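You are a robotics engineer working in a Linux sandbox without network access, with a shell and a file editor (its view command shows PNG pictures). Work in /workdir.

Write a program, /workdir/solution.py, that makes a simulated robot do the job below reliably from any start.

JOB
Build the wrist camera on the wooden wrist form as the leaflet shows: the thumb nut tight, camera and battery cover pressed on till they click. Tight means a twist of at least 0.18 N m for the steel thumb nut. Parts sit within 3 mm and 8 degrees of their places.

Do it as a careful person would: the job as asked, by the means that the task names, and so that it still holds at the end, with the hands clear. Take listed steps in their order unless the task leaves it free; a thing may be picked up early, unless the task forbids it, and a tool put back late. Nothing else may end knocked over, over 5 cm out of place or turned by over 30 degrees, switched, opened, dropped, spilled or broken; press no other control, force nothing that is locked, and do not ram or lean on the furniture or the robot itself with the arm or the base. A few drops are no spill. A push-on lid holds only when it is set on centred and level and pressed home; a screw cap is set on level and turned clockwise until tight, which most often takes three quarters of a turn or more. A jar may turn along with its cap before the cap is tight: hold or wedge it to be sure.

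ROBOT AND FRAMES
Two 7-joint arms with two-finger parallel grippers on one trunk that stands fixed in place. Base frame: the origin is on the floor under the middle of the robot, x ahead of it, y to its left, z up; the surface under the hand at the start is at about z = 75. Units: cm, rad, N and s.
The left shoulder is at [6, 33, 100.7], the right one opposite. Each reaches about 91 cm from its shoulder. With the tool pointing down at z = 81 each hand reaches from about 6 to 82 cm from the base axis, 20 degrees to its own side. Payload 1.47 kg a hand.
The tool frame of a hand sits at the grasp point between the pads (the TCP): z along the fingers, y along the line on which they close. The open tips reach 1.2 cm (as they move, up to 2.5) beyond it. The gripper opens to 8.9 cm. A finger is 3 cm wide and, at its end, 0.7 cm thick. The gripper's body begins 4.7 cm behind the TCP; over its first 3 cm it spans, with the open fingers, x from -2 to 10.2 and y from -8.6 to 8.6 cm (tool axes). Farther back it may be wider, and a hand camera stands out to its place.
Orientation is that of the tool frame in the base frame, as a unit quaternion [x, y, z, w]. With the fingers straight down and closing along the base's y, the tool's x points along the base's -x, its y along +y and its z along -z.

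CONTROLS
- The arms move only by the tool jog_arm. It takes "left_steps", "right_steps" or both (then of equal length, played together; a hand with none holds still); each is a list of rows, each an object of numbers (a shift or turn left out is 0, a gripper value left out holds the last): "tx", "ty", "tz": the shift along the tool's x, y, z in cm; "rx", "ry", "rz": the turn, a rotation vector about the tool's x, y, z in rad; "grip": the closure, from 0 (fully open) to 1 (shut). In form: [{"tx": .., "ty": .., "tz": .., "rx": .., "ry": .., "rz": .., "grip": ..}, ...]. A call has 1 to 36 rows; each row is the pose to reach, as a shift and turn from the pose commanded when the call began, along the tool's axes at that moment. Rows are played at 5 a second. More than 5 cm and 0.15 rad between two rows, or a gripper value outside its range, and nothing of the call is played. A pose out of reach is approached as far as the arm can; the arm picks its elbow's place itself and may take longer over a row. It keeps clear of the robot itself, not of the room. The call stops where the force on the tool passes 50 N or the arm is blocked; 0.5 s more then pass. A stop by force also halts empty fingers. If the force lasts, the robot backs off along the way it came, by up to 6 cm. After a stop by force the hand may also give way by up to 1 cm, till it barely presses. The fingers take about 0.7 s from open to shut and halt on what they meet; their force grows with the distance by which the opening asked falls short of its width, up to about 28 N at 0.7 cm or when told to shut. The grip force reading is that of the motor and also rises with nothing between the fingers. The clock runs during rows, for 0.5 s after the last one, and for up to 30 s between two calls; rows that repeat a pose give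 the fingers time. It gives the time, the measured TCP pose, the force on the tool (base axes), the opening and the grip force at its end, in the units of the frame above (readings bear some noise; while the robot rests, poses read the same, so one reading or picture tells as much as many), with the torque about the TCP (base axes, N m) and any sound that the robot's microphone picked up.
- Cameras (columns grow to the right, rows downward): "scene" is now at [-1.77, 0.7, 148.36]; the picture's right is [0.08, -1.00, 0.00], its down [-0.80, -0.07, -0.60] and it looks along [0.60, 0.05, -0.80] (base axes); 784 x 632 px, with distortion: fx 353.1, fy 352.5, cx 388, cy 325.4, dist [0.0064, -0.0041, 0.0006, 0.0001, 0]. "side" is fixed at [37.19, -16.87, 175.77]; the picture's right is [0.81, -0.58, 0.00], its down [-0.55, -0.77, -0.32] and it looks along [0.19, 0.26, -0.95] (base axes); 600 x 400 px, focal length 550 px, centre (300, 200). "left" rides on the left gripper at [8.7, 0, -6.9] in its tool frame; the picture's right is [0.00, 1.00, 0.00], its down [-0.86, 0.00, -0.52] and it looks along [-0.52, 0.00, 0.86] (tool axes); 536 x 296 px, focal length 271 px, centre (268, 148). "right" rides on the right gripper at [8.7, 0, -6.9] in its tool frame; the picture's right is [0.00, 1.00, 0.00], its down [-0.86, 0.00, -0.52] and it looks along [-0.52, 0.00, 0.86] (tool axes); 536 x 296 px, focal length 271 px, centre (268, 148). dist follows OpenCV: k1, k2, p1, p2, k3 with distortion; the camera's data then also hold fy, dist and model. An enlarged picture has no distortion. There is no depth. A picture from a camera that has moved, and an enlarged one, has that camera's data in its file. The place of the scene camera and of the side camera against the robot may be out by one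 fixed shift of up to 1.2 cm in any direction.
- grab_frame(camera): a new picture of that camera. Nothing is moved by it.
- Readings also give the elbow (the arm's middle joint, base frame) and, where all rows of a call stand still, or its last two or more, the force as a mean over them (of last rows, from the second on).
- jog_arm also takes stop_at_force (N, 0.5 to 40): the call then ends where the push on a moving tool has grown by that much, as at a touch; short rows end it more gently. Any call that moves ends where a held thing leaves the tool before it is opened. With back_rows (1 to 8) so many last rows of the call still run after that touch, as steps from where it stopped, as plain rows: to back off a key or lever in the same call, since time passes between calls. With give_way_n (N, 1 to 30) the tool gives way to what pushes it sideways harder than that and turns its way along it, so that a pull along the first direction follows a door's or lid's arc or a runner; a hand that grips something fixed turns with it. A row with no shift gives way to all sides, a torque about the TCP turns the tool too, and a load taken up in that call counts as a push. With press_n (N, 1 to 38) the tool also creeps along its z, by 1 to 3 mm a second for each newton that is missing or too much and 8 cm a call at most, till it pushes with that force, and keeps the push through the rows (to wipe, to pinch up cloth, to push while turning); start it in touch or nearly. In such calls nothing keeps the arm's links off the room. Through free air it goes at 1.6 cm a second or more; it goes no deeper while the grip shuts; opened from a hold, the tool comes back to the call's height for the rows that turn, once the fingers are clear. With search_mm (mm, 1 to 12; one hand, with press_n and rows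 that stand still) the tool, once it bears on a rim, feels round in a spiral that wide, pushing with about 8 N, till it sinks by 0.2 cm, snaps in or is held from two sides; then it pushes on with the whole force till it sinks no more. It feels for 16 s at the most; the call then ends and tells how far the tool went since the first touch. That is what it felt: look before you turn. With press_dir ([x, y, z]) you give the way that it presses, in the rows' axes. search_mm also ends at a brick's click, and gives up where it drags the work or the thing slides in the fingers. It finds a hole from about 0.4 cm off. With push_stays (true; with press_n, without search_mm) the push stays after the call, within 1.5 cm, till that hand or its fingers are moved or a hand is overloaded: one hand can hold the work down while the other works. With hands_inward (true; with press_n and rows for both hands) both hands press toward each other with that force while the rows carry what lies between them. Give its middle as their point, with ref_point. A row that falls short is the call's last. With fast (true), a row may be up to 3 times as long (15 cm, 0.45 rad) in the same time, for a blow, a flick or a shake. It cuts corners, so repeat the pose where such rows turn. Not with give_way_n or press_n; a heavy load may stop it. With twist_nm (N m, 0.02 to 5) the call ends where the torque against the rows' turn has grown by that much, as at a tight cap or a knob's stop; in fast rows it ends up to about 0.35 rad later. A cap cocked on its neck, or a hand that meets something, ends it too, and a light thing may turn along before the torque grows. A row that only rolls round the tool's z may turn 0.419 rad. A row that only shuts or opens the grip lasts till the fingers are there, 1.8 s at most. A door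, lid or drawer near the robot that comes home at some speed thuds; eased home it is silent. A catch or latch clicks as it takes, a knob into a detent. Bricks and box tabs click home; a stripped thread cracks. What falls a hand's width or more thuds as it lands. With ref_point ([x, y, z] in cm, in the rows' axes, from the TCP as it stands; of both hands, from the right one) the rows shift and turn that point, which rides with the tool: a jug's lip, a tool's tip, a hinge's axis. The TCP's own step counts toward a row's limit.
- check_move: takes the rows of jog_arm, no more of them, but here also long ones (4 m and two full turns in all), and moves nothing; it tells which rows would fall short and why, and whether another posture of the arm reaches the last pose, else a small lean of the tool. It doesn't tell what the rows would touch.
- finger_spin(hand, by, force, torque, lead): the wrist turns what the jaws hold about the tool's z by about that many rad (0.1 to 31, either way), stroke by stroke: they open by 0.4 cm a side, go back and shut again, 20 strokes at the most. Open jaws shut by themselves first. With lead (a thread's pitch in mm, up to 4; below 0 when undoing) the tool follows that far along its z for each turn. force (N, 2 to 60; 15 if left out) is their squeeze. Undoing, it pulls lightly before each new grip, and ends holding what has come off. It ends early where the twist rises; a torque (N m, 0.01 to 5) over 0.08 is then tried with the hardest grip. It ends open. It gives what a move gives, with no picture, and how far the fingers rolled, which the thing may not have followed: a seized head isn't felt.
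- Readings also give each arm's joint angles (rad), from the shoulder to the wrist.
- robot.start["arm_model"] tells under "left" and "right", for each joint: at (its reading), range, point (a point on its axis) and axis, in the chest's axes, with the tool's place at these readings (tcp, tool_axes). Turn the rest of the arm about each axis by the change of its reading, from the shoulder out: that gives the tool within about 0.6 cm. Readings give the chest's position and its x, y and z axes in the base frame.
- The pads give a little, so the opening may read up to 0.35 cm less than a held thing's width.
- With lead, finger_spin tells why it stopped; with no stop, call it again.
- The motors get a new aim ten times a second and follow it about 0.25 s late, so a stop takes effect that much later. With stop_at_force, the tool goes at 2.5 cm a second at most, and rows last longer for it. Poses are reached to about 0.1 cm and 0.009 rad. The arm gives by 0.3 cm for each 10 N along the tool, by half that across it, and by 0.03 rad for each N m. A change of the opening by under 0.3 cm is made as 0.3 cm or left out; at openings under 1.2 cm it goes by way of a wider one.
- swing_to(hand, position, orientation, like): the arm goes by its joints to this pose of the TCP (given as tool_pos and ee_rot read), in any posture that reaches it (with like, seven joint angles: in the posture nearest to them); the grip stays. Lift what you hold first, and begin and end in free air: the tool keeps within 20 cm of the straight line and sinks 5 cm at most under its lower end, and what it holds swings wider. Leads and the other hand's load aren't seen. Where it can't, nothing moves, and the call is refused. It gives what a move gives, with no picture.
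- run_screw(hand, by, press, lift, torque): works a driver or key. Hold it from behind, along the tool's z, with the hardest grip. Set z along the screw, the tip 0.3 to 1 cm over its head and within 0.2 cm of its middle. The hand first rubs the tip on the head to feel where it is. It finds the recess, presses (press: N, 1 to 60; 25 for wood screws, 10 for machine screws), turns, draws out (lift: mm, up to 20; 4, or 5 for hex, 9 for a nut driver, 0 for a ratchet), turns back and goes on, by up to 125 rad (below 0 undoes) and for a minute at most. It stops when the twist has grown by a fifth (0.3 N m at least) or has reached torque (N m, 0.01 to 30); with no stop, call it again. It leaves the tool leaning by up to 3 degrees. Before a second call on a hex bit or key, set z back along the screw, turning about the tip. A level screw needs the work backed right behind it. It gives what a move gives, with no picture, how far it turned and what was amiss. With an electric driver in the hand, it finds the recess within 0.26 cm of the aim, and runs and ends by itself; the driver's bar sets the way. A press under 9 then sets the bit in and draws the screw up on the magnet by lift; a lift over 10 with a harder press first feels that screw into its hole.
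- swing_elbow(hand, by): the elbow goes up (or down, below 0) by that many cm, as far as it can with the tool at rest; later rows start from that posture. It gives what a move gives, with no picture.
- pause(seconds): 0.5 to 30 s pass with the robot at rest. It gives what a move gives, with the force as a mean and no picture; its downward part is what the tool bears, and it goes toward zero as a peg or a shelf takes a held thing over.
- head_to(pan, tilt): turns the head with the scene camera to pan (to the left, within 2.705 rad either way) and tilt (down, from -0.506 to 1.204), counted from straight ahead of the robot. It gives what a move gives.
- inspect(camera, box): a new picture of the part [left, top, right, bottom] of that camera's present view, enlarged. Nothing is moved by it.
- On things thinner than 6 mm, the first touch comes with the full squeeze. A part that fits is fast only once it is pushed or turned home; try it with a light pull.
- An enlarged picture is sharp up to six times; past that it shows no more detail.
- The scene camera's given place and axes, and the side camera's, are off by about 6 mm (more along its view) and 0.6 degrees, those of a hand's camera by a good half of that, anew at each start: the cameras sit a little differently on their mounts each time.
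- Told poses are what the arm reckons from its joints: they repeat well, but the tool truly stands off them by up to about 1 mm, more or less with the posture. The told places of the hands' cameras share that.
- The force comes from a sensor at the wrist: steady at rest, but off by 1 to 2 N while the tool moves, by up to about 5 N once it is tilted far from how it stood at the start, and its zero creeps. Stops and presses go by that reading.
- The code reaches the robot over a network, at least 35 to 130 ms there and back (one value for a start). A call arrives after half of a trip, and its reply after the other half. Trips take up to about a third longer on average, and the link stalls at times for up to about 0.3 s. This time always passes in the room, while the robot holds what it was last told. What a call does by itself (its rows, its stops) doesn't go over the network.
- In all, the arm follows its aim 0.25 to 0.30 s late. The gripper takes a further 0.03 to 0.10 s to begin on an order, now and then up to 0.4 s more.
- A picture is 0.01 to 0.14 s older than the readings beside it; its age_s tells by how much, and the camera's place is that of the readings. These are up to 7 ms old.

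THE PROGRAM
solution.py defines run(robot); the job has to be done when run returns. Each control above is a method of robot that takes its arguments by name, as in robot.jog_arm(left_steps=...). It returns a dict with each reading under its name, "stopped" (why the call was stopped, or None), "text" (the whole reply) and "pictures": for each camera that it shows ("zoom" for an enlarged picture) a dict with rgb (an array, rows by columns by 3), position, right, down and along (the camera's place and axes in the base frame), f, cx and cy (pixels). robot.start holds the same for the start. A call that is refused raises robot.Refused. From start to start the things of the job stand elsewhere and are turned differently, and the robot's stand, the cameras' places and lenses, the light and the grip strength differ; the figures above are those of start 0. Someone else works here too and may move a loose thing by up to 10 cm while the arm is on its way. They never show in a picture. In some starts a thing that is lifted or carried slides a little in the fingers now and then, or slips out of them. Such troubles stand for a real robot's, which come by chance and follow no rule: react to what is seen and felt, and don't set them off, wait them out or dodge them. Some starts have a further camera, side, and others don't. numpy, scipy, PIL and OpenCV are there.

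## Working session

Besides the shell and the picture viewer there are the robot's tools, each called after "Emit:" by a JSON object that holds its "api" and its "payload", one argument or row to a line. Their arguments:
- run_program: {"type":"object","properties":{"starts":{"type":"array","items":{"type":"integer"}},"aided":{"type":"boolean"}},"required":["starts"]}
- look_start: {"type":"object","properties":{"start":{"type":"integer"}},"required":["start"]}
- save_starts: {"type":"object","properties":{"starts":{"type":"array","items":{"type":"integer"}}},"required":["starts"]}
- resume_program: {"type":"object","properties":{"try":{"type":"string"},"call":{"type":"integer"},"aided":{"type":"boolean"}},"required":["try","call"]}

Start 0 reads:
t: 0.0
left_tool_pos: [42.14, 19.27, 107.59]
left_ee_rot: [-0.002, 1.0, 0.0, 0.0]
left_force: [0.0, 0.0, 0.0]
left_ft_torque: [0.0, 0.0, 0.0]
left_width: 8.88
left_finger_force: 0.1
left_joint angles: [0.667, -0.325, -0.253, 2.046, -0.08, 1.41, -2.7]
left_elbow: [3.32, 36.8, 130.1]
right_tool_pos: [42.31, -18.7, 108.14]
right_ee_rot: [-0.001, 1.0, 0.002, 0.0]
right_force: [0.0, 0.0, 0.0]
right_ft_torque: [0.0, 0.0, 0.0]
right_width: 8.88
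right_finger_force: 0.0
right_joint angles: [1.435, -0.496, -0.822, 2.005, -0.354, 1.491, -2.436]
right_elbow: [8.4, -44.21, 128.22]
chest position: [0.02, 0.02, 100.71]
chest axes: [[1.0, 0.0004, 0.0], [-0.0004, 1.0, 0.0], [0.0, 0.0, 1.0]]
head pan, tilt: [0.084, 0.929]
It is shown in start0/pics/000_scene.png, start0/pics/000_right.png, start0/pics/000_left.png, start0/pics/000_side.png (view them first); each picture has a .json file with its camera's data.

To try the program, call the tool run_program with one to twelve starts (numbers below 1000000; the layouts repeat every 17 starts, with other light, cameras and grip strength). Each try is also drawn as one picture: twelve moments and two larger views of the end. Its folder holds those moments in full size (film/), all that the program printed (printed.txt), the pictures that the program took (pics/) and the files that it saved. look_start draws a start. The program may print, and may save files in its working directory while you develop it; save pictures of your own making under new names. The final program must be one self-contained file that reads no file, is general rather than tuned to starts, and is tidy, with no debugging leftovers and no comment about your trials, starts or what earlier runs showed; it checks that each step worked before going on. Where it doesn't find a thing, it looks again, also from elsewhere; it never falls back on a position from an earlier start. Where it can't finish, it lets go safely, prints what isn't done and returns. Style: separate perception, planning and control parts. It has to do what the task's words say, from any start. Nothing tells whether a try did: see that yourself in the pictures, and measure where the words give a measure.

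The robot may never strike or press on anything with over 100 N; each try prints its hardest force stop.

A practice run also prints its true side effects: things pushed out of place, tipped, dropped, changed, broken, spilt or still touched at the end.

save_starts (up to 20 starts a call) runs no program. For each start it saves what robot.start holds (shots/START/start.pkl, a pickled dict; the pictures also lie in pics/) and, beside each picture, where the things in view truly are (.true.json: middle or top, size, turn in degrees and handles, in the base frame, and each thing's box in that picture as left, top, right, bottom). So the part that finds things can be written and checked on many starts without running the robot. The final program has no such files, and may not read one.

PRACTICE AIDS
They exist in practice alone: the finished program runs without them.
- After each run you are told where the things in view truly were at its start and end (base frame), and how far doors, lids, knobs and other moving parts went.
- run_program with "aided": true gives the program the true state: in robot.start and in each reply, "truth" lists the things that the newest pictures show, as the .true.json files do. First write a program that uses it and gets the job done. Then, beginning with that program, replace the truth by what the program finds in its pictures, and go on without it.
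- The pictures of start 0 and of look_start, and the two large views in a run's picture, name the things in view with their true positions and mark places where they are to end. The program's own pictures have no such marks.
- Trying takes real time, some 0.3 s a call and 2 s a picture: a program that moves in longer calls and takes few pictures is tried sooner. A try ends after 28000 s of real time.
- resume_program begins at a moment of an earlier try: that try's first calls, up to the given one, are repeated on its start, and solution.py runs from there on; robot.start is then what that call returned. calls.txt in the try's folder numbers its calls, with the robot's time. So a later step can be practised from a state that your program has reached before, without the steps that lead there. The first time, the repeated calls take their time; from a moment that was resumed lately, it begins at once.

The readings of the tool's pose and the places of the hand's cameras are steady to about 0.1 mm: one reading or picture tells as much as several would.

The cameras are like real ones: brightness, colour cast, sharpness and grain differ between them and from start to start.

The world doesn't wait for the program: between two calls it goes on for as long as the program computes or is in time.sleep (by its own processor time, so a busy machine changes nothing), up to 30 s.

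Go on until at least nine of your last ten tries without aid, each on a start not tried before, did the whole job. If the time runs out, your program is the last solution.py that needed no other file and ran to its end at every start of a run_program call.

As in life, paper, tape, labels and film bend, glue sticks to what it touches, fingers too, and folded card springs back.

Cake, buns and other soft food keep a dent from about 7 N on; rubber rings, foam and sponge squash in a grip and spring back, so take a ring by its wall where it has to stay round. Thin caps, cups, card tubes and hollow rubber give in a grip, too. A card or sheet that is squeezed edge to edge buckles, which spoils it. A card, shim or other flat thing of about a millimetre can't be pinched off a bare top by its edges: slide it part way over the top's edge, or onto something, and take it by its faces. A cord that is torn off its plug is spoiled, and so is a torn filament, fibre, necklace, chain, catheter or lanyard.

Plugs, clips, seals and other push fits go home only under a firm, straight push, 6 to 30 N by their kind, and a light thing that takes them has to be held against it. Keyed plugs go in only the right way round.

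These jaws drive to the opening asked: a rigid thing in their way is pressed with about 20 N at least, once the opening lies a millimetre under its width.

```bash
cd /workdir; ls -laR . | head -60; cat start0/pics/*.json
```

```text
.:
total 16
drwxr-xr-x  4 agent agent 4096 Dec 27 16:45 .
drwxr-xr-x 22 root  root  4096 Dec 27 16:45 ..
drwxr-xr-x  2 agent agent 4096 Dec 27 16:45 pics
drwxr-xr-x  3 agent agent 4096 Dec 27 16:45 start0

./pics:
total 8
drwxr-xr-x 2 agent agent 4096 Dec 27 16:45 .
drwxr-xr-x 4 agent agent 4096 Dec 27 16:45 ..

./start0:
total 12
drwxr-xr-x 3 agent agent 4096 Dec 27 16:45 .
drwxr-xr-x 4 agent agent 4096 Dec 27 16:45 ..
drwxr-xr-x 2 agent agent 4096 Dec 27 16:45 pics

./start0/pics:
total 1504
drwxr-xr-x 2 agent agent   4096 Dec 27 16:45 .
drwxr-xr-x 3 agent agent   4096 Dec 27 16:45 ..
-rw-r--r-- 1 agent agent    190 Jan  1  1970 000_left.json
-rw-r--r-- 1 agent agent 208811 Jan  1  1970 000_left.png
-rw-r--r-- 1 agent agent    194 Jan  1  1970 000_right.json
-rw-r--r-- 1 agent agent 237486 Jan  1  1970 000_right.png
-rw-r--r-- 1 agent agent    272 Jan  1  1970 000_scene.json
-rw-r--r-- 1 agent agent 715436 Jan  1  1970 000_scene.png
-rw-r--r-- 1 agent agent    196 Jan  1  1970 000_side.json
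-rw-r--r-- 1 agent agent 352100 Jan  1  1970 000_side.png
{"position": [33.52, 19.16, 114.48], "right": [-0.0042, 1.0, 0.0], "down": [0.8551, 0.0036, 0.5184], "along": [0.5184, 0.0022, -0.8551], "f": 271.2, "cx": 268.0, "cy": 148.0, "age_s": 0.046}{"position": [33.66, -18.73, 115.0], "right": [-0.0019, 1.0, 0.0048], "down": [0.8555, -0.0008, 0.5179], "along": [0.5179, 0.0051, -0.8555], "f": 271.2, "cx": 268.0, "cy": 148.0, "age_s": 0.033}{"position": [-1.77, 0.7, 148.36], "right": [0.0833, -0.9965, 0.0], "down": [-0.7981, -0.0667, -0.5988], "along": [0.5967, 0.0499, -0.8009], "f": 353.1, "cx": 388.0, "cy": 325.4, "fy": 352.5, "dist": [0.0064, -0.0041, 0.0006, 0.0001, 0], "model": "radial", "age_s": 0.044}{"position": [37.19, -16.87, 175.77], "right": [0.8128, -0.5825, 0.0], "down": [-0.5514, -0.7694, -0.3224], "along": [0.1878, 0.2621, -0.9466], "f": 549.5, "cx": 300.0, "cy": 200.0, "age_s": 0.08}
```

View /workdir/start0/pics/000_scene.png

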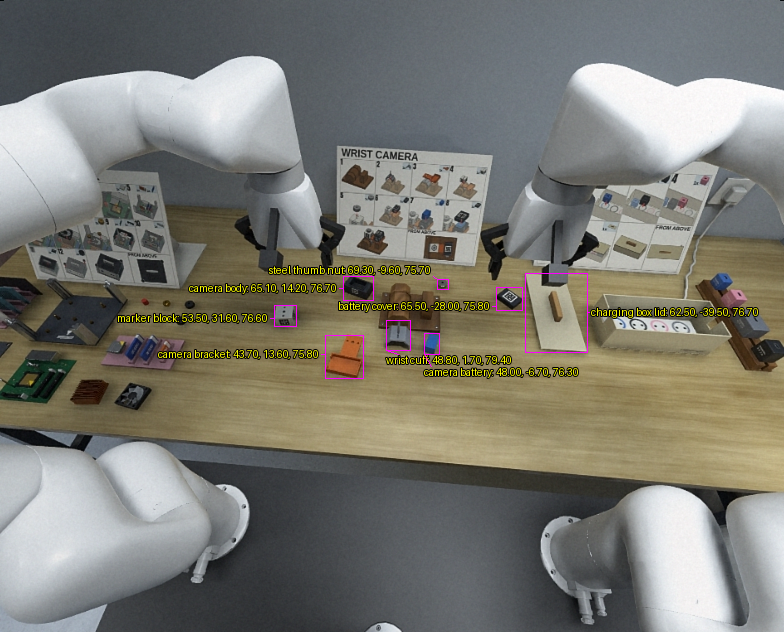

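View /workdir/start0/pics/000_right.png

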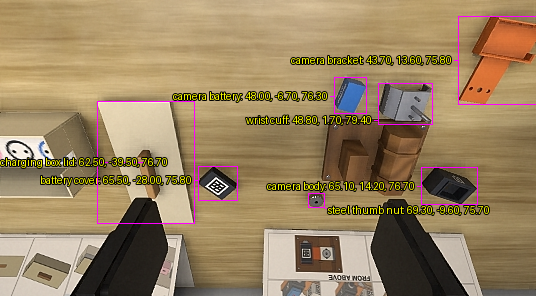

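View /workdir/start0/pics/000_left.png

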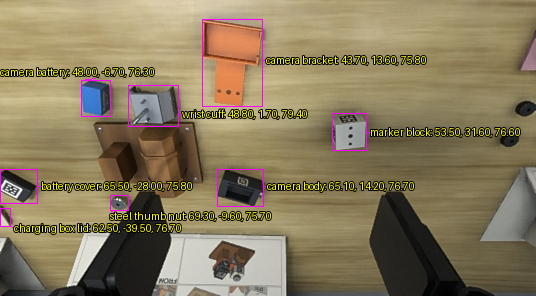

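View /workdir/start0/pics/000_side.png

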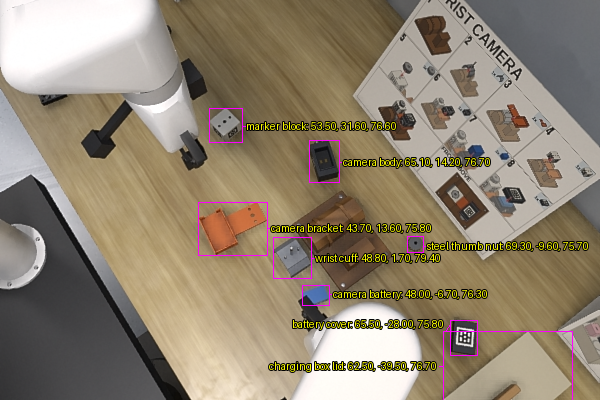

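Emit:
{"api": "save_starts", "payload": {
  "starts": [0,1,2,3,4,5,6,7,8,9,10,11,12,13,14,15,16]
}}

```text
shots/0: start.pkl, pics/000_scene.true.json, pics/000_right.true.json, pics/000_left.true.json, pics/000_side.true.json
shots/1: start.pkl, pics/000_scene.true.json, pics/000_right.true.json, pics/000_left.true.json, pics/000_side.true.json
shots/2: start.pkl, pics/000_scene.true.json, pics/000_right.true.json, pics/000_left.true.json, pics/000_side.true.json
shots/3: start.pkl, pics/000_scene.true.json, pics/000_right.true.json, pics/000_left.true.json, pics/000_side.true.json
shots/4: start.pkl, pics/000_scene.true.json, pics/000_right.true.json, pics/000_left.true.json, pics/000_side.true.json
shots/5: start.pkl, pics/000_scene.true.json, pics/000_right.true.json, pics/000_left.true.json, pics/000_side.true.json
shots/6: start.pkl, pics/000_scene.true.json, pics/000_right.true.json, pics/000_left.true.json, pics/000_side.true.json
shots/7: start.pkl, pics/000_scene.true.json, pics/000_right.true.json, pics/000_left.true.json, pics/000_side.true.json
shots/8: start.pkl, pics/000_scene.true.json, pics/000_right.true.json, pics/000_left.true.json, pics/000_side.true.json
shots/9: start.pkl, pics/000_scene.true.json, pics/000_right.true.json, pics/000_left.true.json, pics/000_side.true.json
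shots/10: start.pkl, pics/000_scene.true.json, pics/000_right.true.json, pics/000_left.true.json, pics/000_side.true.json
shots/11: start.pkl, pics/000_scene.true.json, pics/000_right.true.json, pics/000_left.true.json, pics/000_side.true.json
shots/12: start.pkl, pics/000_scene.true.json, pics/000_right.true.json, pics/000_left.true.json, pics/000_side.true.json
shots/13: start.pkl, pics/000_scene.true.json, pics/000_right.true.json, pics/000_left.true.json, pics/000_side.true.json
shots/14: start.pkl, pics/000_scene.true.json, pics/000_right.true.json, pics/000_left.true.json, pics/000_side.true.json
shots/15: start.pkl, pics/000_scene.true.json, pics/000_right.true.json, pics/000_left.true.json, pics/000_side.true.json
shots/16: start.pkl, pics/000_scene.true.json, pics/000_right.true.json, pics/000_left.true.json, pics/000_side.true.json
```

```bash
cd /workdir; ls -R shots | head -40; cat shots/0/pics/*scene*.true.json; nproc; free -g; python3 -c "import cv2, scipy, numpy, sys; print(cv2.__version__, scipy.__version__, numpy.__version__, sys.version)"; pip list 2>/dev/null
```

```text
shots:
0
1
10
11
12
13
14
15
16
2
3
4
5
6
7
8
9

shots/0:
pics
start.pkl

shots/0/pics:
000_left.json
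000_left.png
000_left.true.json
000_right.json
000_right.png
000_right.true.json
000_scene.json
000_scene.png
000_scene.true.json
000_side.json
000_side.png
000_side.true.json

shots/1:
pics
start.pkl
{"time_s": 0.0, "things": [{"name": "wrist cuff", "centre": [48.8, 1.7, 79.4], "size": [6.0, 4.4, 8.8], "yaw": -91.0, "tilt": 0, "foot_top_z": [75.0, 83.8], "box": [386, 320, 410, 350]}, {"name": "camera bracket", "centre": [43.7, 13.6, 75.8], "size": [11.5, 7.7, 1.7], "yaw": 172.0, "tilt": 0, "foot_top_z": [75.0, 76.7], "box": [325, 335, 363, 378]}, {"name": "marker block", "centre": [53.5, 31.6, 76.6], "size": [4.4, 4.4, 3.2], "yaw": 98.0, "tilt": 0, "foot_top_z": [75.0, 78.2], "box": [274, 305, 296, 326]}, {"name": "camera battery", "centre": [48.0, -6.7, 76.3], "size": [2.6, 4.2, 2.7], "yaw": -105.0, "tilt": 0, "foot_top_z": [75.0, 77.7], "box": [424, 333, 439, 354]}, {"name": "steel thumb nut", "centre": [69.3, -9.6, 75.7], "size": [2.8, 2.8, 1.5], "yaw": -105.0, "tilt": 0, "foot_top_z": [75.0, 76.5], "box": [437, 279, 448, 289]}, {"name": "camera body", "centre": [65.1, 14.2, 76.7], "size": [4.0, 7.7, 3.5], "yaw": 159.0, "tilt": 0, "foot_top_z": [75.0, 78.5], "box": [343, 276, 373, 300]}, {"name": "battery cover", "centre": [65.5, -28.0, 75.8], "size": [4.0, 5.6, 1.6], "yaw": 135.0, "tilt": 0, "foot_top_z": [75.0, 76.6], "box": [496, 287, 522, 310]}, {"name": "charging box lid", "centre": [62.5, -39.5, 76.7], "size": [26.2, 11.2, 3.5], "yaw": 0.0, "tilt": 0, "foot_top_z": [75.0, 78.5], "box": [525, 273, 587, 352]}]}2
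               total        used        free      shared  buff/cache   available
Mem:               3           0           3           0           0           3
Swap:              0           0           0
4.12.0 1.16.1 2.3.5 3.13.15 (main, Aug  5 2026, 12:25:43) [GCC 15.3.0]
```

```bash
cd /workdir; cat > solution.py <<'E'
import numpy as np
def run(robot):
    print(robot.start.keys())
    print(robot.start['text'])
    print(robot.start['arm_model'])
    r=robot.inspect(camera='scene', box=[325,135,505,275])
    print(r['text'])
    r=robot.inspect(camera='scene', box=[330,150,420,220])
    r=robot.inspect(camera='scene', box=[405,150,495,220])
    r=robot.inspect(camera='scene', box=[330,195,420,265])
    r=robot.inspect(camera='scene', box=[405,200,495,270])
    r=robot.inspect(camera='scene', box=[320,270,450,380])
    print(r.keys(), r['pictures']['zoom'].keys())
E
python3 - <<'E'
import pickle,json,glob
for s in range(17):
    d=pickle.load(open(f'/workdir/shots/{s}/start.pkl','rb'))
    th={}
    for f in glob.glob(f'/workdir/shots/{s}/pics/*.true.json'):
        for t in json.load(open(f))['things']: th[t['name']]=t
    print(s,d['left_tool_pos'],d['right_tool_pos'],list(d['pictures']))
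    for n,t in sorted(th.items()): print('   ',n,t['centre'],t['size'],t['yaw'],t['tilt'])
print(d.keys())
E
which gcc g++ cc clang; python3 -c "import matplotlib"; python3 -c "import torch";python3 -c "import mujoco"; python3 -c "import numba"; python3 -c "import sklearn"
```

```text
0 [42.14, 19.27, 107.59] [42.31, -18.7, 108.14] ['scene', 'right', 'left', 'side']
    battery cover [65.5, -28.0, 75.8] [4.0, 5.6, 1.6] 135.0 0
    camera battery [48.0, -6.7, 76.3] [2.6, 4.2, 2.7] -105.0 0
    camera body [65.1, 14.2, 76.7] [4.0, 7.7, 3.5] 159.0 0
    camera bracket [43.7, 13.6, 75.8] [11.5, 7.7, 1.7] 172.0 0
    charging box lid [62.5, -39.5, 76.7] [26.2, 11.2, 3.5] 0.0 0
    marker block [53.5, 31.6, 76.6] [4.4, 4.4, 3.2] 98.0 0
    steel thumb nut [69.3, -9.6, 75.7] [2.8, 2.8, 1.5] -105.0 0
    wrist cuff [48.8, 1.7, 79.4] [6.0, 4.4, 8.8] -91.0 0
1 [41.96, 19.49, 102.15] [42.64, -17.99, 101.11] ['scene', 'right', 'left', 'side']
    battery cover [50.8, -11.9, 75.8] [4.0, 5.6, 1.6] -140.0 0
    camera battery [65.0, 9.5, 76.3] [2.6, 4.2, 2.7] 51.0 0
    camera body [39.9, -18.2, 76.7] [4.0, 7.7, 3.5] -122.0 0
    camera bracket [67.2, 31.0, 75.8] [11.5, 7.7, 1.7] -96.0 0
    charging box lid [62.5, -39.5, 76.7] [26.2, 11.2, 3.5] 0.0 0
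    marker block [50.3, 29.0, 76.6] [4.4, 4.4, 3.2] -104.0 0
    steel thumb nut [61.4, -15.4, 75.7] [2.8, 2.8, 1.5] 74.0 0
    wrist cuff [40.0, 14.6, 79.4] [6.0, 4.4, 8.8] -58.0 0
2 [40.81, 21.84, 108.06] [37.04, -12.65, 110.36] ['scene', 'right', 'left', 'side']
    battery cover [63.9, -23.9, 75.8] [4.0, 5.6, 1.6] -44.0 0
    camera battery [48.3, 19.7, 76.3] [2.6, 4.2, 2.7] -65.0 0
    camera body [61.4, -8.4, 76.7] [4.0, 7.7, 3.5] -118.0 0
    camera bracket [74.5, 7.0, 75.8] [11.5, 7.7, 1.7] -81.0 0
    marker block [70.2, 37.5, 76.6] [4.4, 4.4, 3.2] -148.0 0
    steel thumb nut [51.3, -11.0, 75.7] [2.8, 2.8, 1.5] -169.0 0
    wrist cuff [69.2, 22.0, 79.4] [6.0, 4.4, 8.8] -29.0 0
3 [35.83, 59.72, 104.86] [43.05, -17.05, 107.49] ['scene', 'right', 'left', 'side']
    battery cover [70.7, -24.6, 75.8] [4.0, 5.6, 1.6] -146.0 0
    black thumb nut [60.5, 53.5, 75.7] [2.3, 2.3, 1.4] 90.0 0
    camera battery [51.3, -14.7, 76.3] [2.6, 4.2, 2.7] 160.0 0
    camera body [75.9, -11.7, 76.7] [4.0, 7.7, 3.5] -108.0 0
    camera bracket [77.5, 22.8, 75.8] [11.5, 7.7, 1.7] 39.0 0
    card holder [45.0, 58.5, 76.0] [17.0, 8.4, 2.0] -90.0 0
    computer chassis [53.5, 80.0, 79.3] [17.3, 15.3, 8.6] -90.0 0
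    cooler fan [33.5, 55.0, 75.6] [5.2, 5.2, 1.2] -100.0 0
    drive card [45.0, 52.3, 77.1] [4.2, 0.5, 2.6] 0.0 0
    heat sink [33.5, 65.0, 76.0] [5.2, 5.2, 2.0] -84.0 0
    main board [36.5, 80.0, 77.5] [12.4, 12.2, 5.0] -90.0 0
    marker block [65.2, 21.5, 76.6] [4.4, 4.4, 3.2] -171.0 0
    memory stick [45.0, 55.9, 77.4] [0.5, 6.0, 3.2] -90.0 0
    steel thumb nut [55.3, -4.0, 75.7] [2.8, 2.8, 1.5] -117.0 0
    wrist cuff [71.9, 6.1, 79.4] [6.0, 4.4, 8.8] -178.0 0
4 [44.99, 10.77, 105.13] [39.56, -24.04, 105.35] ['scene', 'right', 'left', 'side']
    battery cover [43.9, -15.4, 75.8] [4.0, 5.6, 1.6] -81.0 0
    camera battery [44.1, -28.7, 76.3] [2.6, 4.2, 2.7] -122.0 0
    camera body [63.0, 1.2, 76.7] [4.0, 7.7, 3.5] 138.0 0
    camera bracket [68.8, 13.7, 75.8] [11.5, 7.7, 1.7] -91.0 0
    marker block [59.1, 11.7, 76.6] [4.4, 4.4, 3.2] -50.0 0
    steel thumb nut [66.0, -32.1, 75.7] [2.8, 2.8, 1.5] -49.0 0
    wrist cuff [51.1, -0.5, 79.4] [6.0, 4.4, 8.8] -153.0 0
5 [42.75, 24.41, 106.62] [37.63, -11.11, 109.63] ['scene', 'right', 'left', 'side']
    battery cover [59.5, -22.9, 75.8] [4.0, 5.6, 1.6] 13.0 0
    camera battery [61.6, 19.0, 76.3] [2.6, 4.2, 2.7] 100.0 0
    camera body [49.7, -22.5, 76.7] [4.0, 7.7, 3.5] 168.0 0
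    camera bracket [49.1, 14.8, 75.8] [11.5, 7.7, 1.7] -137.0 0
    marker block [74.4, 35.1, 76.6] [4.4, 4.4, 3.2] 129.0 0
    steel thumb nut [47.6, 2.6, 75.7] [2.8, 2.8, 1.5] 28.0 0
    wrist cuff [59.2, 27.0, 79.4] [6.0, 4.4, 8.8] -73.0 0
6 [44.87, 11.44, 103.49] [39.53, -24.1, 104.06] ['scene', 'right', 'left', 'side']
    battery cover [56.8, -17.4, 75.8] [4.0, 5.6, 1.6] -58.0 0
    camera battery [52.1, -28.7, 76.3] [2.6, 4.2, 2.7] -92.0 0
    camera body [48.1, -8.5, 76.7] [4.0, 7.7, 3.5] 83.0 0
    camera bracket [43.0, 4.7, 75.8] [11.5, 7.7, 1.7] -129.0 0
    charging box lid [62.5, -44.5, 76.7] [26.2, 11.2, 3.5] 0.0 0
    marker block [49.2, 15.8, 76.6] [4.4, 4.4, 3.2] -179.0 0
    steel thumb nut [71.9, -31.6, 75.7] [2.8, 2.8, 1.5] 101.0 0
    wrist cuff [71.5, -20.9, 79.4] [6.0, 4.4, 8.8] 141.0 0
7 [43.02, 17.12, 105.6] [54.73, -31.44, 102.06] ['scene', 'right', 'left', 'side']
    battery cover [58.7, -24.4, 75.8] [4.0, 5.6, 1.6] 122.0 0
    camera battery [59.4, -16.8, 76.3] [2.6, 4.2, 2.7] -141.0 0
    camera body [75.5, 13.2, 76.7] [4.0, 7.7, 3.5] -1.0 0
    camera bracket [55.4, 13.1, 75.8] [11.5, 7.7, 1.7] 160.0 0
    charging box [67.0, -62.0, 79.1] [26.0, 11.0, 8.2] -90.0 0
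    charging box lid [72.5, -39.5, 76.7] [26.2, 11.2, 3.5] 0.0 0
    marker block [66.1, 21.4, 76.6] [4.4, 4.4, 3.2] 177.0 0
    steel thumb nut [57.9, -1.2, 75.7] [2.8, 2.8, 1.5] -30.0 0
    wrist cuff [52.0, -1.3, 79.4] [6.0, 4.4, 8.8] -90.0 0
8 [40.65, 29.8, 104.85] [44.35, -13.22, 106.04] ['scene', 'right', 'left', 'side']
    battery cover [66.1, -19.6, 75.8] [4.0, 5.6, 1.6] 3.0 0
    camera battery [58.2, -8.9, 76.3] [2.6, 4.2, 2.7] 37.0 0
    camera body [73.5, -1.7, 76.7] [4.0, 7.7, 3.5] 80.0 0
    camera bracket [66.0, 31.8, 75.8] [11.5, 7.7, 1.7] -129.0 0
    charging box lid [67.5, -29.5, 76.7] [26.2, 11.2, 3.5] 0.0 0
    marker block [52.2, 37.6, 76.6] [4.4, 4.4, 3.2] 101.0 0
    steel thumb nut [65.8, 19.7, 75.7] [2.8, 2.8, 1.5] -48.0 0
    wrist cuff [52.3, 10.2, 79.4] [6.0, 4.4, 8.8] -97.0 0
9 [42.72, 17.81, 102.11] [33.76, -19.9, 112.01] ['scene', 'right', 'left', 'side']
    battery cover [49.9, -13.1, 75.8] [4.0, 5.6, 1.6] -122.0 0
    camera battery [35.9, -25.2, 76.3] [2.6, 4.2, 2.7] 24.0 0
    camera body [57.9, -25.2, 76.7] [4.0, 7.7, 3.5] -84.0 0
    camera bracket [66.9, 20.4, 75.8] [11.5, 7.7, 1.7] 142.0 0
    marker block [33.4, 7.3, 76.6] [4.4, 4.4, 3.2] -33.0 0
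    steel thumb nut [72.9, -5.4, 75.7] [2.8, 2.8, 1.5] -61.0 0
    wrist cuff [44.7, 0.2, 79.4] [6.0, 4.4, 8.8] -81.0 0
10 [37.7, 10.61, 107.94] [42.65, -17.95, 108.01] ['scene', 'right', 'left', 'side']
    battery cover [64.0, -13.6, 75.8] [4.0, 5.6, 1.6] -149.0 0
    camera battery [66.2, -24.7, 76.3] [2.6, 4.2, 2.7] -61.0 0
    camera body [46.8, -4.1, 76.7] [4.0, 7.7, 3.5] -139.0 0
    camera bracket [70.7, 17.1, 75.8] [11.5, 7.7, 1.7] 96.0 0
    charging box lid [62.5, -39.5, 76.7] [26.2, 11.2, 3.5] 0.0 0
    marker block [49.1, 21.4, 76.6] [4.4, 4.4, 3.2] -50.0 0
    steel thumb nut [49.6, -24.9, 75.7] [2.8, 2.8, 1.5] -71.0 0
    wrist cuff [50.7, 8.2, 79.4] [6.0, 4.4, 8.8] -102.0 0
11 [44.05, 14.12, 104.99] [42.06, -19.19, 107.18] ['scene', 'right', 'left', 'side']
    battery cover [50.8, -20.0, 75.8] [4.0, 5.6, 1.6] 156.0 0
    camera battery [71.7, -16.9, 76.3] [2.6, 4.2, 2.7] 176.0 0
    camera body [63.0, -14.6, 76.7] [4.0, 7.7, 3.5] 136.0 0
    camera bracket [68.7, 22.5, 75.8] [11.5, 7.7, 1.7] 78.0 0
    charging box lid [62.5, -39.5, 76.7] [26.2, 11.2, 3.5] 0.0 0
    marker block [53.7, 21.4, 76.6] [4.4, 4.4, 3.2] 110.0 0
    steel thumb nut [46.8, -7.8, 75.7] [2.8, 2.8, 1.5] -57.0 0
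    wrist cuff [63.6, 8.8, 79.4] [6.0, 4.4, 8.8] -12.0 0
12 [44.42, 12.85, 103.85] [37.27, -27.44, 108.98] ['scene', 'right', 'left', 'side']
    battery cover [57.3, -34.1, 75.8] [4.0, 5.6, 1.6] -129.0 0
    camera battery [40.5, -4.0, 76.3] [2.6, 4.2, 2.7] 50.0 0
    camera body [43.7, -17.9, 76.7] [4.0, 7.7, 3.5] -34.0 0
    camera bracket [62.8, 10.6, 75.8] [11.5, 7.7, 1.7] -89.0 0
    charging box lid [62.5, -44.5, 76.7] [26.2, 11.2, 3.5] 0.0 0
    marker block [53.6, 8.0, 76.6] [4.4, 4.4, 3.2] -50.0 0
    steel thumb nut [72.8, -0.1, 75.7] [2.8, 2.8, 1.5] 129.0 0
    wrist cuff [69.1, -17.5, 79.4] [6.0, 4.4, 8.8] -117.0 0
13 [41.7, 20.07, 103.89] [44.73, -12.09, 105.39] ['scene', 'right', 'left', 'side']
    battery cover [51.6, -16.4, 75.8] [4.0, 5.6, 1.6] 123.0 0
    camera battery [56.4, 24.0, 76.3] [2.6, 4.2, 2.7] -51.0 0
    camera body [44.0, -1.3, 76.7] [4.0, 7.7, 3.5] -179.0 0
    camera bracket [75.6, 33.8, 75.8] [11.5, 7.7, 1.7] 112.0 0
    charging box lid [62.5, -29.5, 76.7] [26.2, 11.2, 3.5] 0.0 0
    marker block [42.8, 18.6, 76.6] [4.4, 4.4, 3.2] -109.0 0
    steel thumb nut [56.8, -4.4, 75.7] [2.8, 2.8, 1.5] 76.0 0
    wrist cuff [68.3, 11.0, 79.4] [6.0, 4.4, 8.8] 160.0 0
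14 [42.24, 18.89, 105.95] [33.95, -19.53, 112.06] ['scene', 'right', 'left', 'side']
    battery cover [56.4, -18.2, 75.8] [4.0, 5.6, 1.6] -55.0 0
    camera battery [50.2, -9.8, 76.3] [2.6, 4.2, 2.7] 4.0 0
    camera body [70.8, -8.2, 76.7] [4.0, 7.7, 3.5] 31.0 0
    camera bracket [64.0, 18.4, 75.8] [11.5, 7.7, 1.7] 80.0 0
    marker block [52.2, 21.6, 76.6] [4.4, 4.4, 3.2] -92.0 0
    steel thumb nut [70.4, -23.6, 75.7] [2.8, 2.8, 1.5] 50.0 0
    wrist cuff [44.7, 13.8, 79.4] [6.0, 4.4, 8.8] -145.0 0
15 [35.36, 16.72, 110.3] [35.87, -15.7, 112.08] ['scene', 'right', 'left', 'side']
    battery cover [59.7, -19.4, 75.8] [4.0, 5.6, 1.6] -171.0 0
    camera battery [74.7, -25.2, 76.3] [2.6, 4.2, 2.7] -28.0 0
    camera body [68.7, -6.3, 76.7] [4.0, 7.7, 3.5] -166.0 0
    camera bracket [65.2, 27.1, 75.8] [11.5, 7.7, 1.7] -5.0 0
    marker block [60.6, 15.8, 76.6] [4.4, 4.4, 3.2] 161.0 0
    steel thumb nut [45.5, 17.7, 75.7] [2.8, 2.8, 1.5] 76.0 0
    wrist cuff [44.2, -4.8, 79.4] [6.0, 4.4, 8.8] -109.0 0
16 [43.17, 16.69, 103.05] [47.72, -29.69, 101.57] ['scene', 'right', 'left', 'side']
    battery cover [53.3, -22.9, 75.8] [4.0, 5.6, 1.6] -127.0 0
    camera battery [40.7, -33.4, 76.3] [2.6, 4.2, 2.7] -28.0 0
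    camera body [62.6, -21.9, 76.7] [4.0, 7.7, 3.5] 21.0 0
    camera bracket [62.3, 23.0, 75.8] [11.5, 7.7, 1.7] 178.0 0
    charging box lid [67.5, -44.5, 76.7] [26.2, 11.2, 3.5] 0.0 0
    drive card [45.0, 52.3, 77.1] [4.2, 0.5, 2.6] 0.0 0
    marker block [48.0, 7.1, 76.6] [4.4, 4.4, 3.2] 139.0 0
    steel thumb nut [72.8, -10.1, 75.7] [2.8, 2.8, 1.5] -158.0 0
    wrist cuff [73.8, -2.6, 79.4] [6.0, 4.4, 8.8] 126.0 0
dict_keys(['stopped', 'text', 't', 'left_tool_pos', 'left_ee_rot', 'left_force', 'left_ft_torque', 'left_width', 'left_finger_force', 'left_joint angles', 'left_elbow', 'right_tool_pos', 'right_ee_rot', 'right_force', 'right_ft_torque', 'right_width', 'right_finger_force', 'right_joint angles', 'right_elbow', 'chest position', 'chest axes', 'head pan, tilt', 'pictures', 'arm_model'])which: no gcc in (/usr/local/sbin:/usr/local/bin:/usr/sbin:/usr/bin:/sbin:/bin)
which: no g++ in (/usr/local/sbin:/usr/local/bin:/usr/sbin:/usr/bin:/sbin:/bin)
which: no cc in (/usr/local/sbin:/usr/local/bin:/usr/sbin:/usr/bin:/sbin:/bin)
which: no clang in (/usr/local/sbin:/usr/local/bin:/usr/sbin:/usr/bin:/sbin:/bin)
Traceback (most recent call last):
  File "<string>", line 1, in <module>
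    import matplotlib
ModuleNotFoundError: No module named 'matplotlib'
Traceback (most recent call last):
  File "<string>", line 1, in <module>
    import torch
ModuleNotFoundError: No module named 'torch'
Traceback (most recent call last):
  File "<string>", line 1, in <module>
    import numba
ModuleNotFoundError: No module named 'numba'
Traceback (most recent call last):
  File "<string>", line 1, in <module>
    import sklearn
ModuleNotFoundError: No module named 'sklearn'
```

Emit:
{"api": "run_program", "payload": {
  "starts": [0],
  "aided": true
}}

```text
start 0: the program ran to its end; ended at 1 s after 6 calls; force stops 0; side effects: none; picture: runs/002_start0/film.png
truly, at the start (base frame, cm): wrist cuff middle [48.8, 1.7, 79.4], turned -91.0 degrees; camera bracket middle [43.7, 13.6, 75.8], turned 172.0 degrees; marker block middle [53.5, 31.6, 76.6], turned 98.0 degrees; camera battery middle [48.0, -6.7, 76.3], turned -105.0 degrees; steel thumb nut middle [69.3, -9.6, 75.7], turned -105.0 degrees; camera body middle [65.1, 14.2, 76.7], turned 159.0 degrees; battery cover middle [65.5, -28.0, 75.8], turned 135.0 degrees; charging box lid middle [62.5, -39.5, 76.7], turned 0.0 degrees
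truly, at the end (base frame, cm): wrist cuff middle [48.8, 1.7, 79.4], turned -91.0 degrees; camera bracket middle [43.7, 13.6, 75.8], turned 172.0 degrees; marker block middle [53.5, 31.6, 76.6], turned 98.0 degrees; camera battery middle [48.0, -6.7, 76.3], turned -105.0 degrees; steel thumb nut middle [69.3, -9.6, 75.7], turned -105.0 degrees; camera body middle [65.1, 14.2, 76.7], turned 159.0 degrees; battery cover middle [65.5, -28.0, 75.8], turned 135.0 degrees; charging box lid middle [62.5, -39.5, 76.7], turned 0.0 degrees
es', 'arm_model'])
t: 0.0
left_tool_pos: [42.14, 19.27, 107.59]
left_ee_rot: [-0.002, 1.0, 0.0, 0.0]
left_force: [0.0, 0.0, 0.0]
left_ft_torque: [0.0, 0.0, 0.0]
left_width: 8.88
left_finger_force: 0.1
left_joint angles: [0.667, -0.325, -0.253, 2.046, -0.08, 1.41, -2.7]
left_elbow: [3.32, 36.8, 130.1]
right_tool_pos: [42.31, -18.7, 108.14]
right_ee_rot: [-0.001, 1.0, 0.002, 0.0]
right_force: [0.0, 0.0, 0.0]
right_ft_torque: [0.0, 0.0, 0.0]
right_width: 8.88
right_finger_force: 0.0
right_joint angles: [1.435, -0.496, -0.822, 2.005, -0.354, 1.491, -2.436]
right_elbow: [8.4, -44.21, 128.22]
chest position: [0.02, 0.02, 100.71]
chest axes: [[1.0, 0.0004, 0.0], [-0.0004, 1.0, 0.0], [0.0, 0.0, 1.0]]
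head pan, tilt: [0.084, 0.929]
{'left': {'at': [0.66672, -0.32393, -0.2536, 2.04535, -0.08046, 1.41023, -2.69985], 'range': [[-3.05433, 3.05433], [-2.02458, 2.05949], [-3.05433, 3.05433], [-0.05236, 3.15905], [-3.05433, 3.05433], [-1.65806, 3.10669], [-3.05433, 3.05433]], 'point': [[6.0, 33.0, 0.0], [6.0, 33.0, 0.0], [-1.33, 38.77, 27.78], [3.27, 36.82, 29.39], [35.26, 22.51, 31.57], [35.26, 22.51, 31.57], [42.15, 19.27, 21.88]], 'axis': [[0.0, 0.0, -1.0], [0.6184, 0.7859, 0.0], [0.2502, -0.1969, -0.948], [0.4117, 0.9078, -0.0799], [-0.8938, 0.4193, 0.1591], [0.4246, 0.9054, -0.0005], [-0.0005, 0.0008, 1.0]], 'slides': [False, False, False, False, False, False, False], 'tcp': [42.16, 19.26, 6.9], 'tool_axes': [[-1.0, -0.0033, -0.0005], [-0.0032, 1.0, -0.0008], [0.0005, -0.0008, -1.0]]}, 'right': {'at': [1.43484, -0.49585, -0.82118, 2.00556, -0.3536, 1.49121, -2.43665], 'range': [[-3.05433, 3.05433], [-2.02458, 2.05949], [-3.05433, 3.05433], [-0.05236, 3.15905], [-3.05433, 3.05433], [-1.65806, 3.10669], [-3.05433, 3.05433]], 'point': [[6.0, -33.0, 0.0], [6.0, -33.0, 0.0], [4.11, -46.81, 25.77], [8.34, -44.21, 27.47], [36.51, -23.75, 32.09], [36.51, -23.75, 32.09], [42.29, -18.78, 22.41]], 'axis': [[0.0, 0.0, 1.0], [-0.9908, 0.1356, 0.0], [-0.0645, -0.4713, 0.8796], [-0.5877, 0.7303, 0.3482], [0.7586, 0.647, -0.0766], [-0.6487, 0.761, 0.0032], [0.0001, 0.0043, -1.0]], 'slides': [False, False, False, False, False, False, False], 'tcp': [42.29, -18.72, 7.43], 'tool_axes': [[-1.0, -0.001, -0.0001], [-0.001, 1.0, 0.0043], [0.0001, 0.0043, -1.0]]}}
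4.36 times; it has an f, cx and cy of its own
dict_keys(['stopped', 'text', '5.77 times; it has an f, cx and cy of its own', 'truth', 'pictures']) dict_keys(['position', 'right', 'down', 'along', 'f', 'cx', 'cy', 'age_s', 'rgb'])
```

```bash
cd /workdir; ls -R runs/002_start0; cat runs/002_start0/calls.txt; python3 -c "
from PIL import Image; import glob
for f in sorted(glob.glob('runs/002_start0/pics/*.png')): print(f, Image.open(f).size)"
```

```text
runs/002_start0:
calls.txt
film
film.png
pics
printed.txt
solution.py

runs/002_start0/film:
00_0s.png
01_0s.png
02_0s.png
03_0s.png
04_0s.png
05_0s.png
06_1s.png
07_1s.png
08_1s.png
09_1s.png
10_1s.png
11_1s.png

runs/002_start0/pics:
000_left.json
000_left.png
000_right.json
000_right.png
000_scene.json
000_scene.png
000_side.json
000_side.png
001_zoom.json
001_zoom.png
002_zoom.json
002_zoom.png
003_zoom.json
003_zoom.png
004_zoom.json
004_zoom.png
005_zoom.json
005_zoom.png
006_zoom.json
006_zoom.png
1 0.1 s inspect
2 0.2 s inspect
3 0.4 s inspect
4 0.5 s inspect
5 0.7 s inspect
6 0.9 s inspect
runs/002_start0/pics/000_left.png (536, 296)
runs/002_start0/pics/000_right.png (536, 296)
runs/002_start0/pics/000_scene.png (784, 632)
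runs/002_start0/pics/000_side.png (600, 400)
runs/002_start0/pics/001_zoom.png (784, 636)
runs/002_start0/pics/002_zoom.png (784, 636)
runs/002_start0/pics/003_zoom.png (784, 636)
runs/002_start0/pics/004_zoom.png (784, 636)
runs/002_start0/pics/005_zoom.png (784, 636)
runs/002_start0/pics/006_zoom.png (784, 636)
```

View /workdir/runs/002_start0/pics/001_zoom.png

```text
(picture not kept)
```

View /workdir/runs/002_start0/pics/006_zoom.png

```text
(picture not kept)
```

View /workdir/runs/002_start0/film.png

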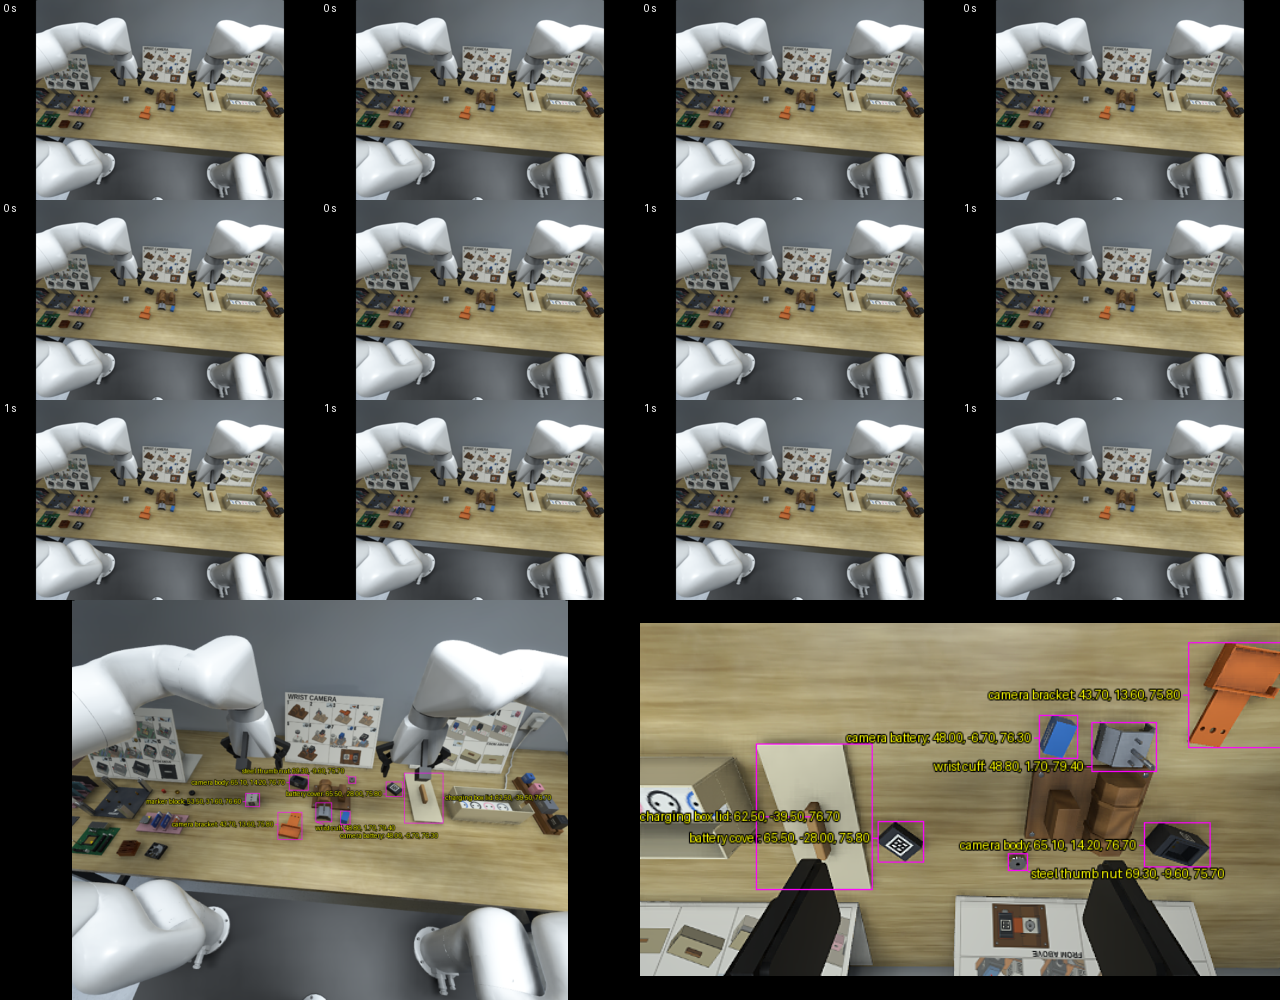

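View /workdir/runs/002_start0/pics/002_zoom.png

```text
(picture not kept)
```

View /workdir/runs/002_start0/pics/003_zoom.png

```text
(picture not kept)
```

```bash
cd /workdir; python3 - <<'E'
import cv2,numpy as np
ims=[]
for s in range(17):
    im=cv2.imread(f'shots/{s}/pics/000_scene.png')[120:420,160:660]
    im=im.copy(); cv2.putText(im,str(s),(5,25),0,1,(0,0,255),2)
    ims.append(im)
ims.append(np.zeros_like(ims[0]))
cv2.imwrite('pics/m1.png',np.vstack([np.hstack(ims[i:i+3]) for i in range(0,9,3)]))
cv2.imwrite('pics/m2.png',np.vstack([np.hstack(ims[i:i+3]) for i in range(9,18,3)]))
E
```

```text
(no output)
```

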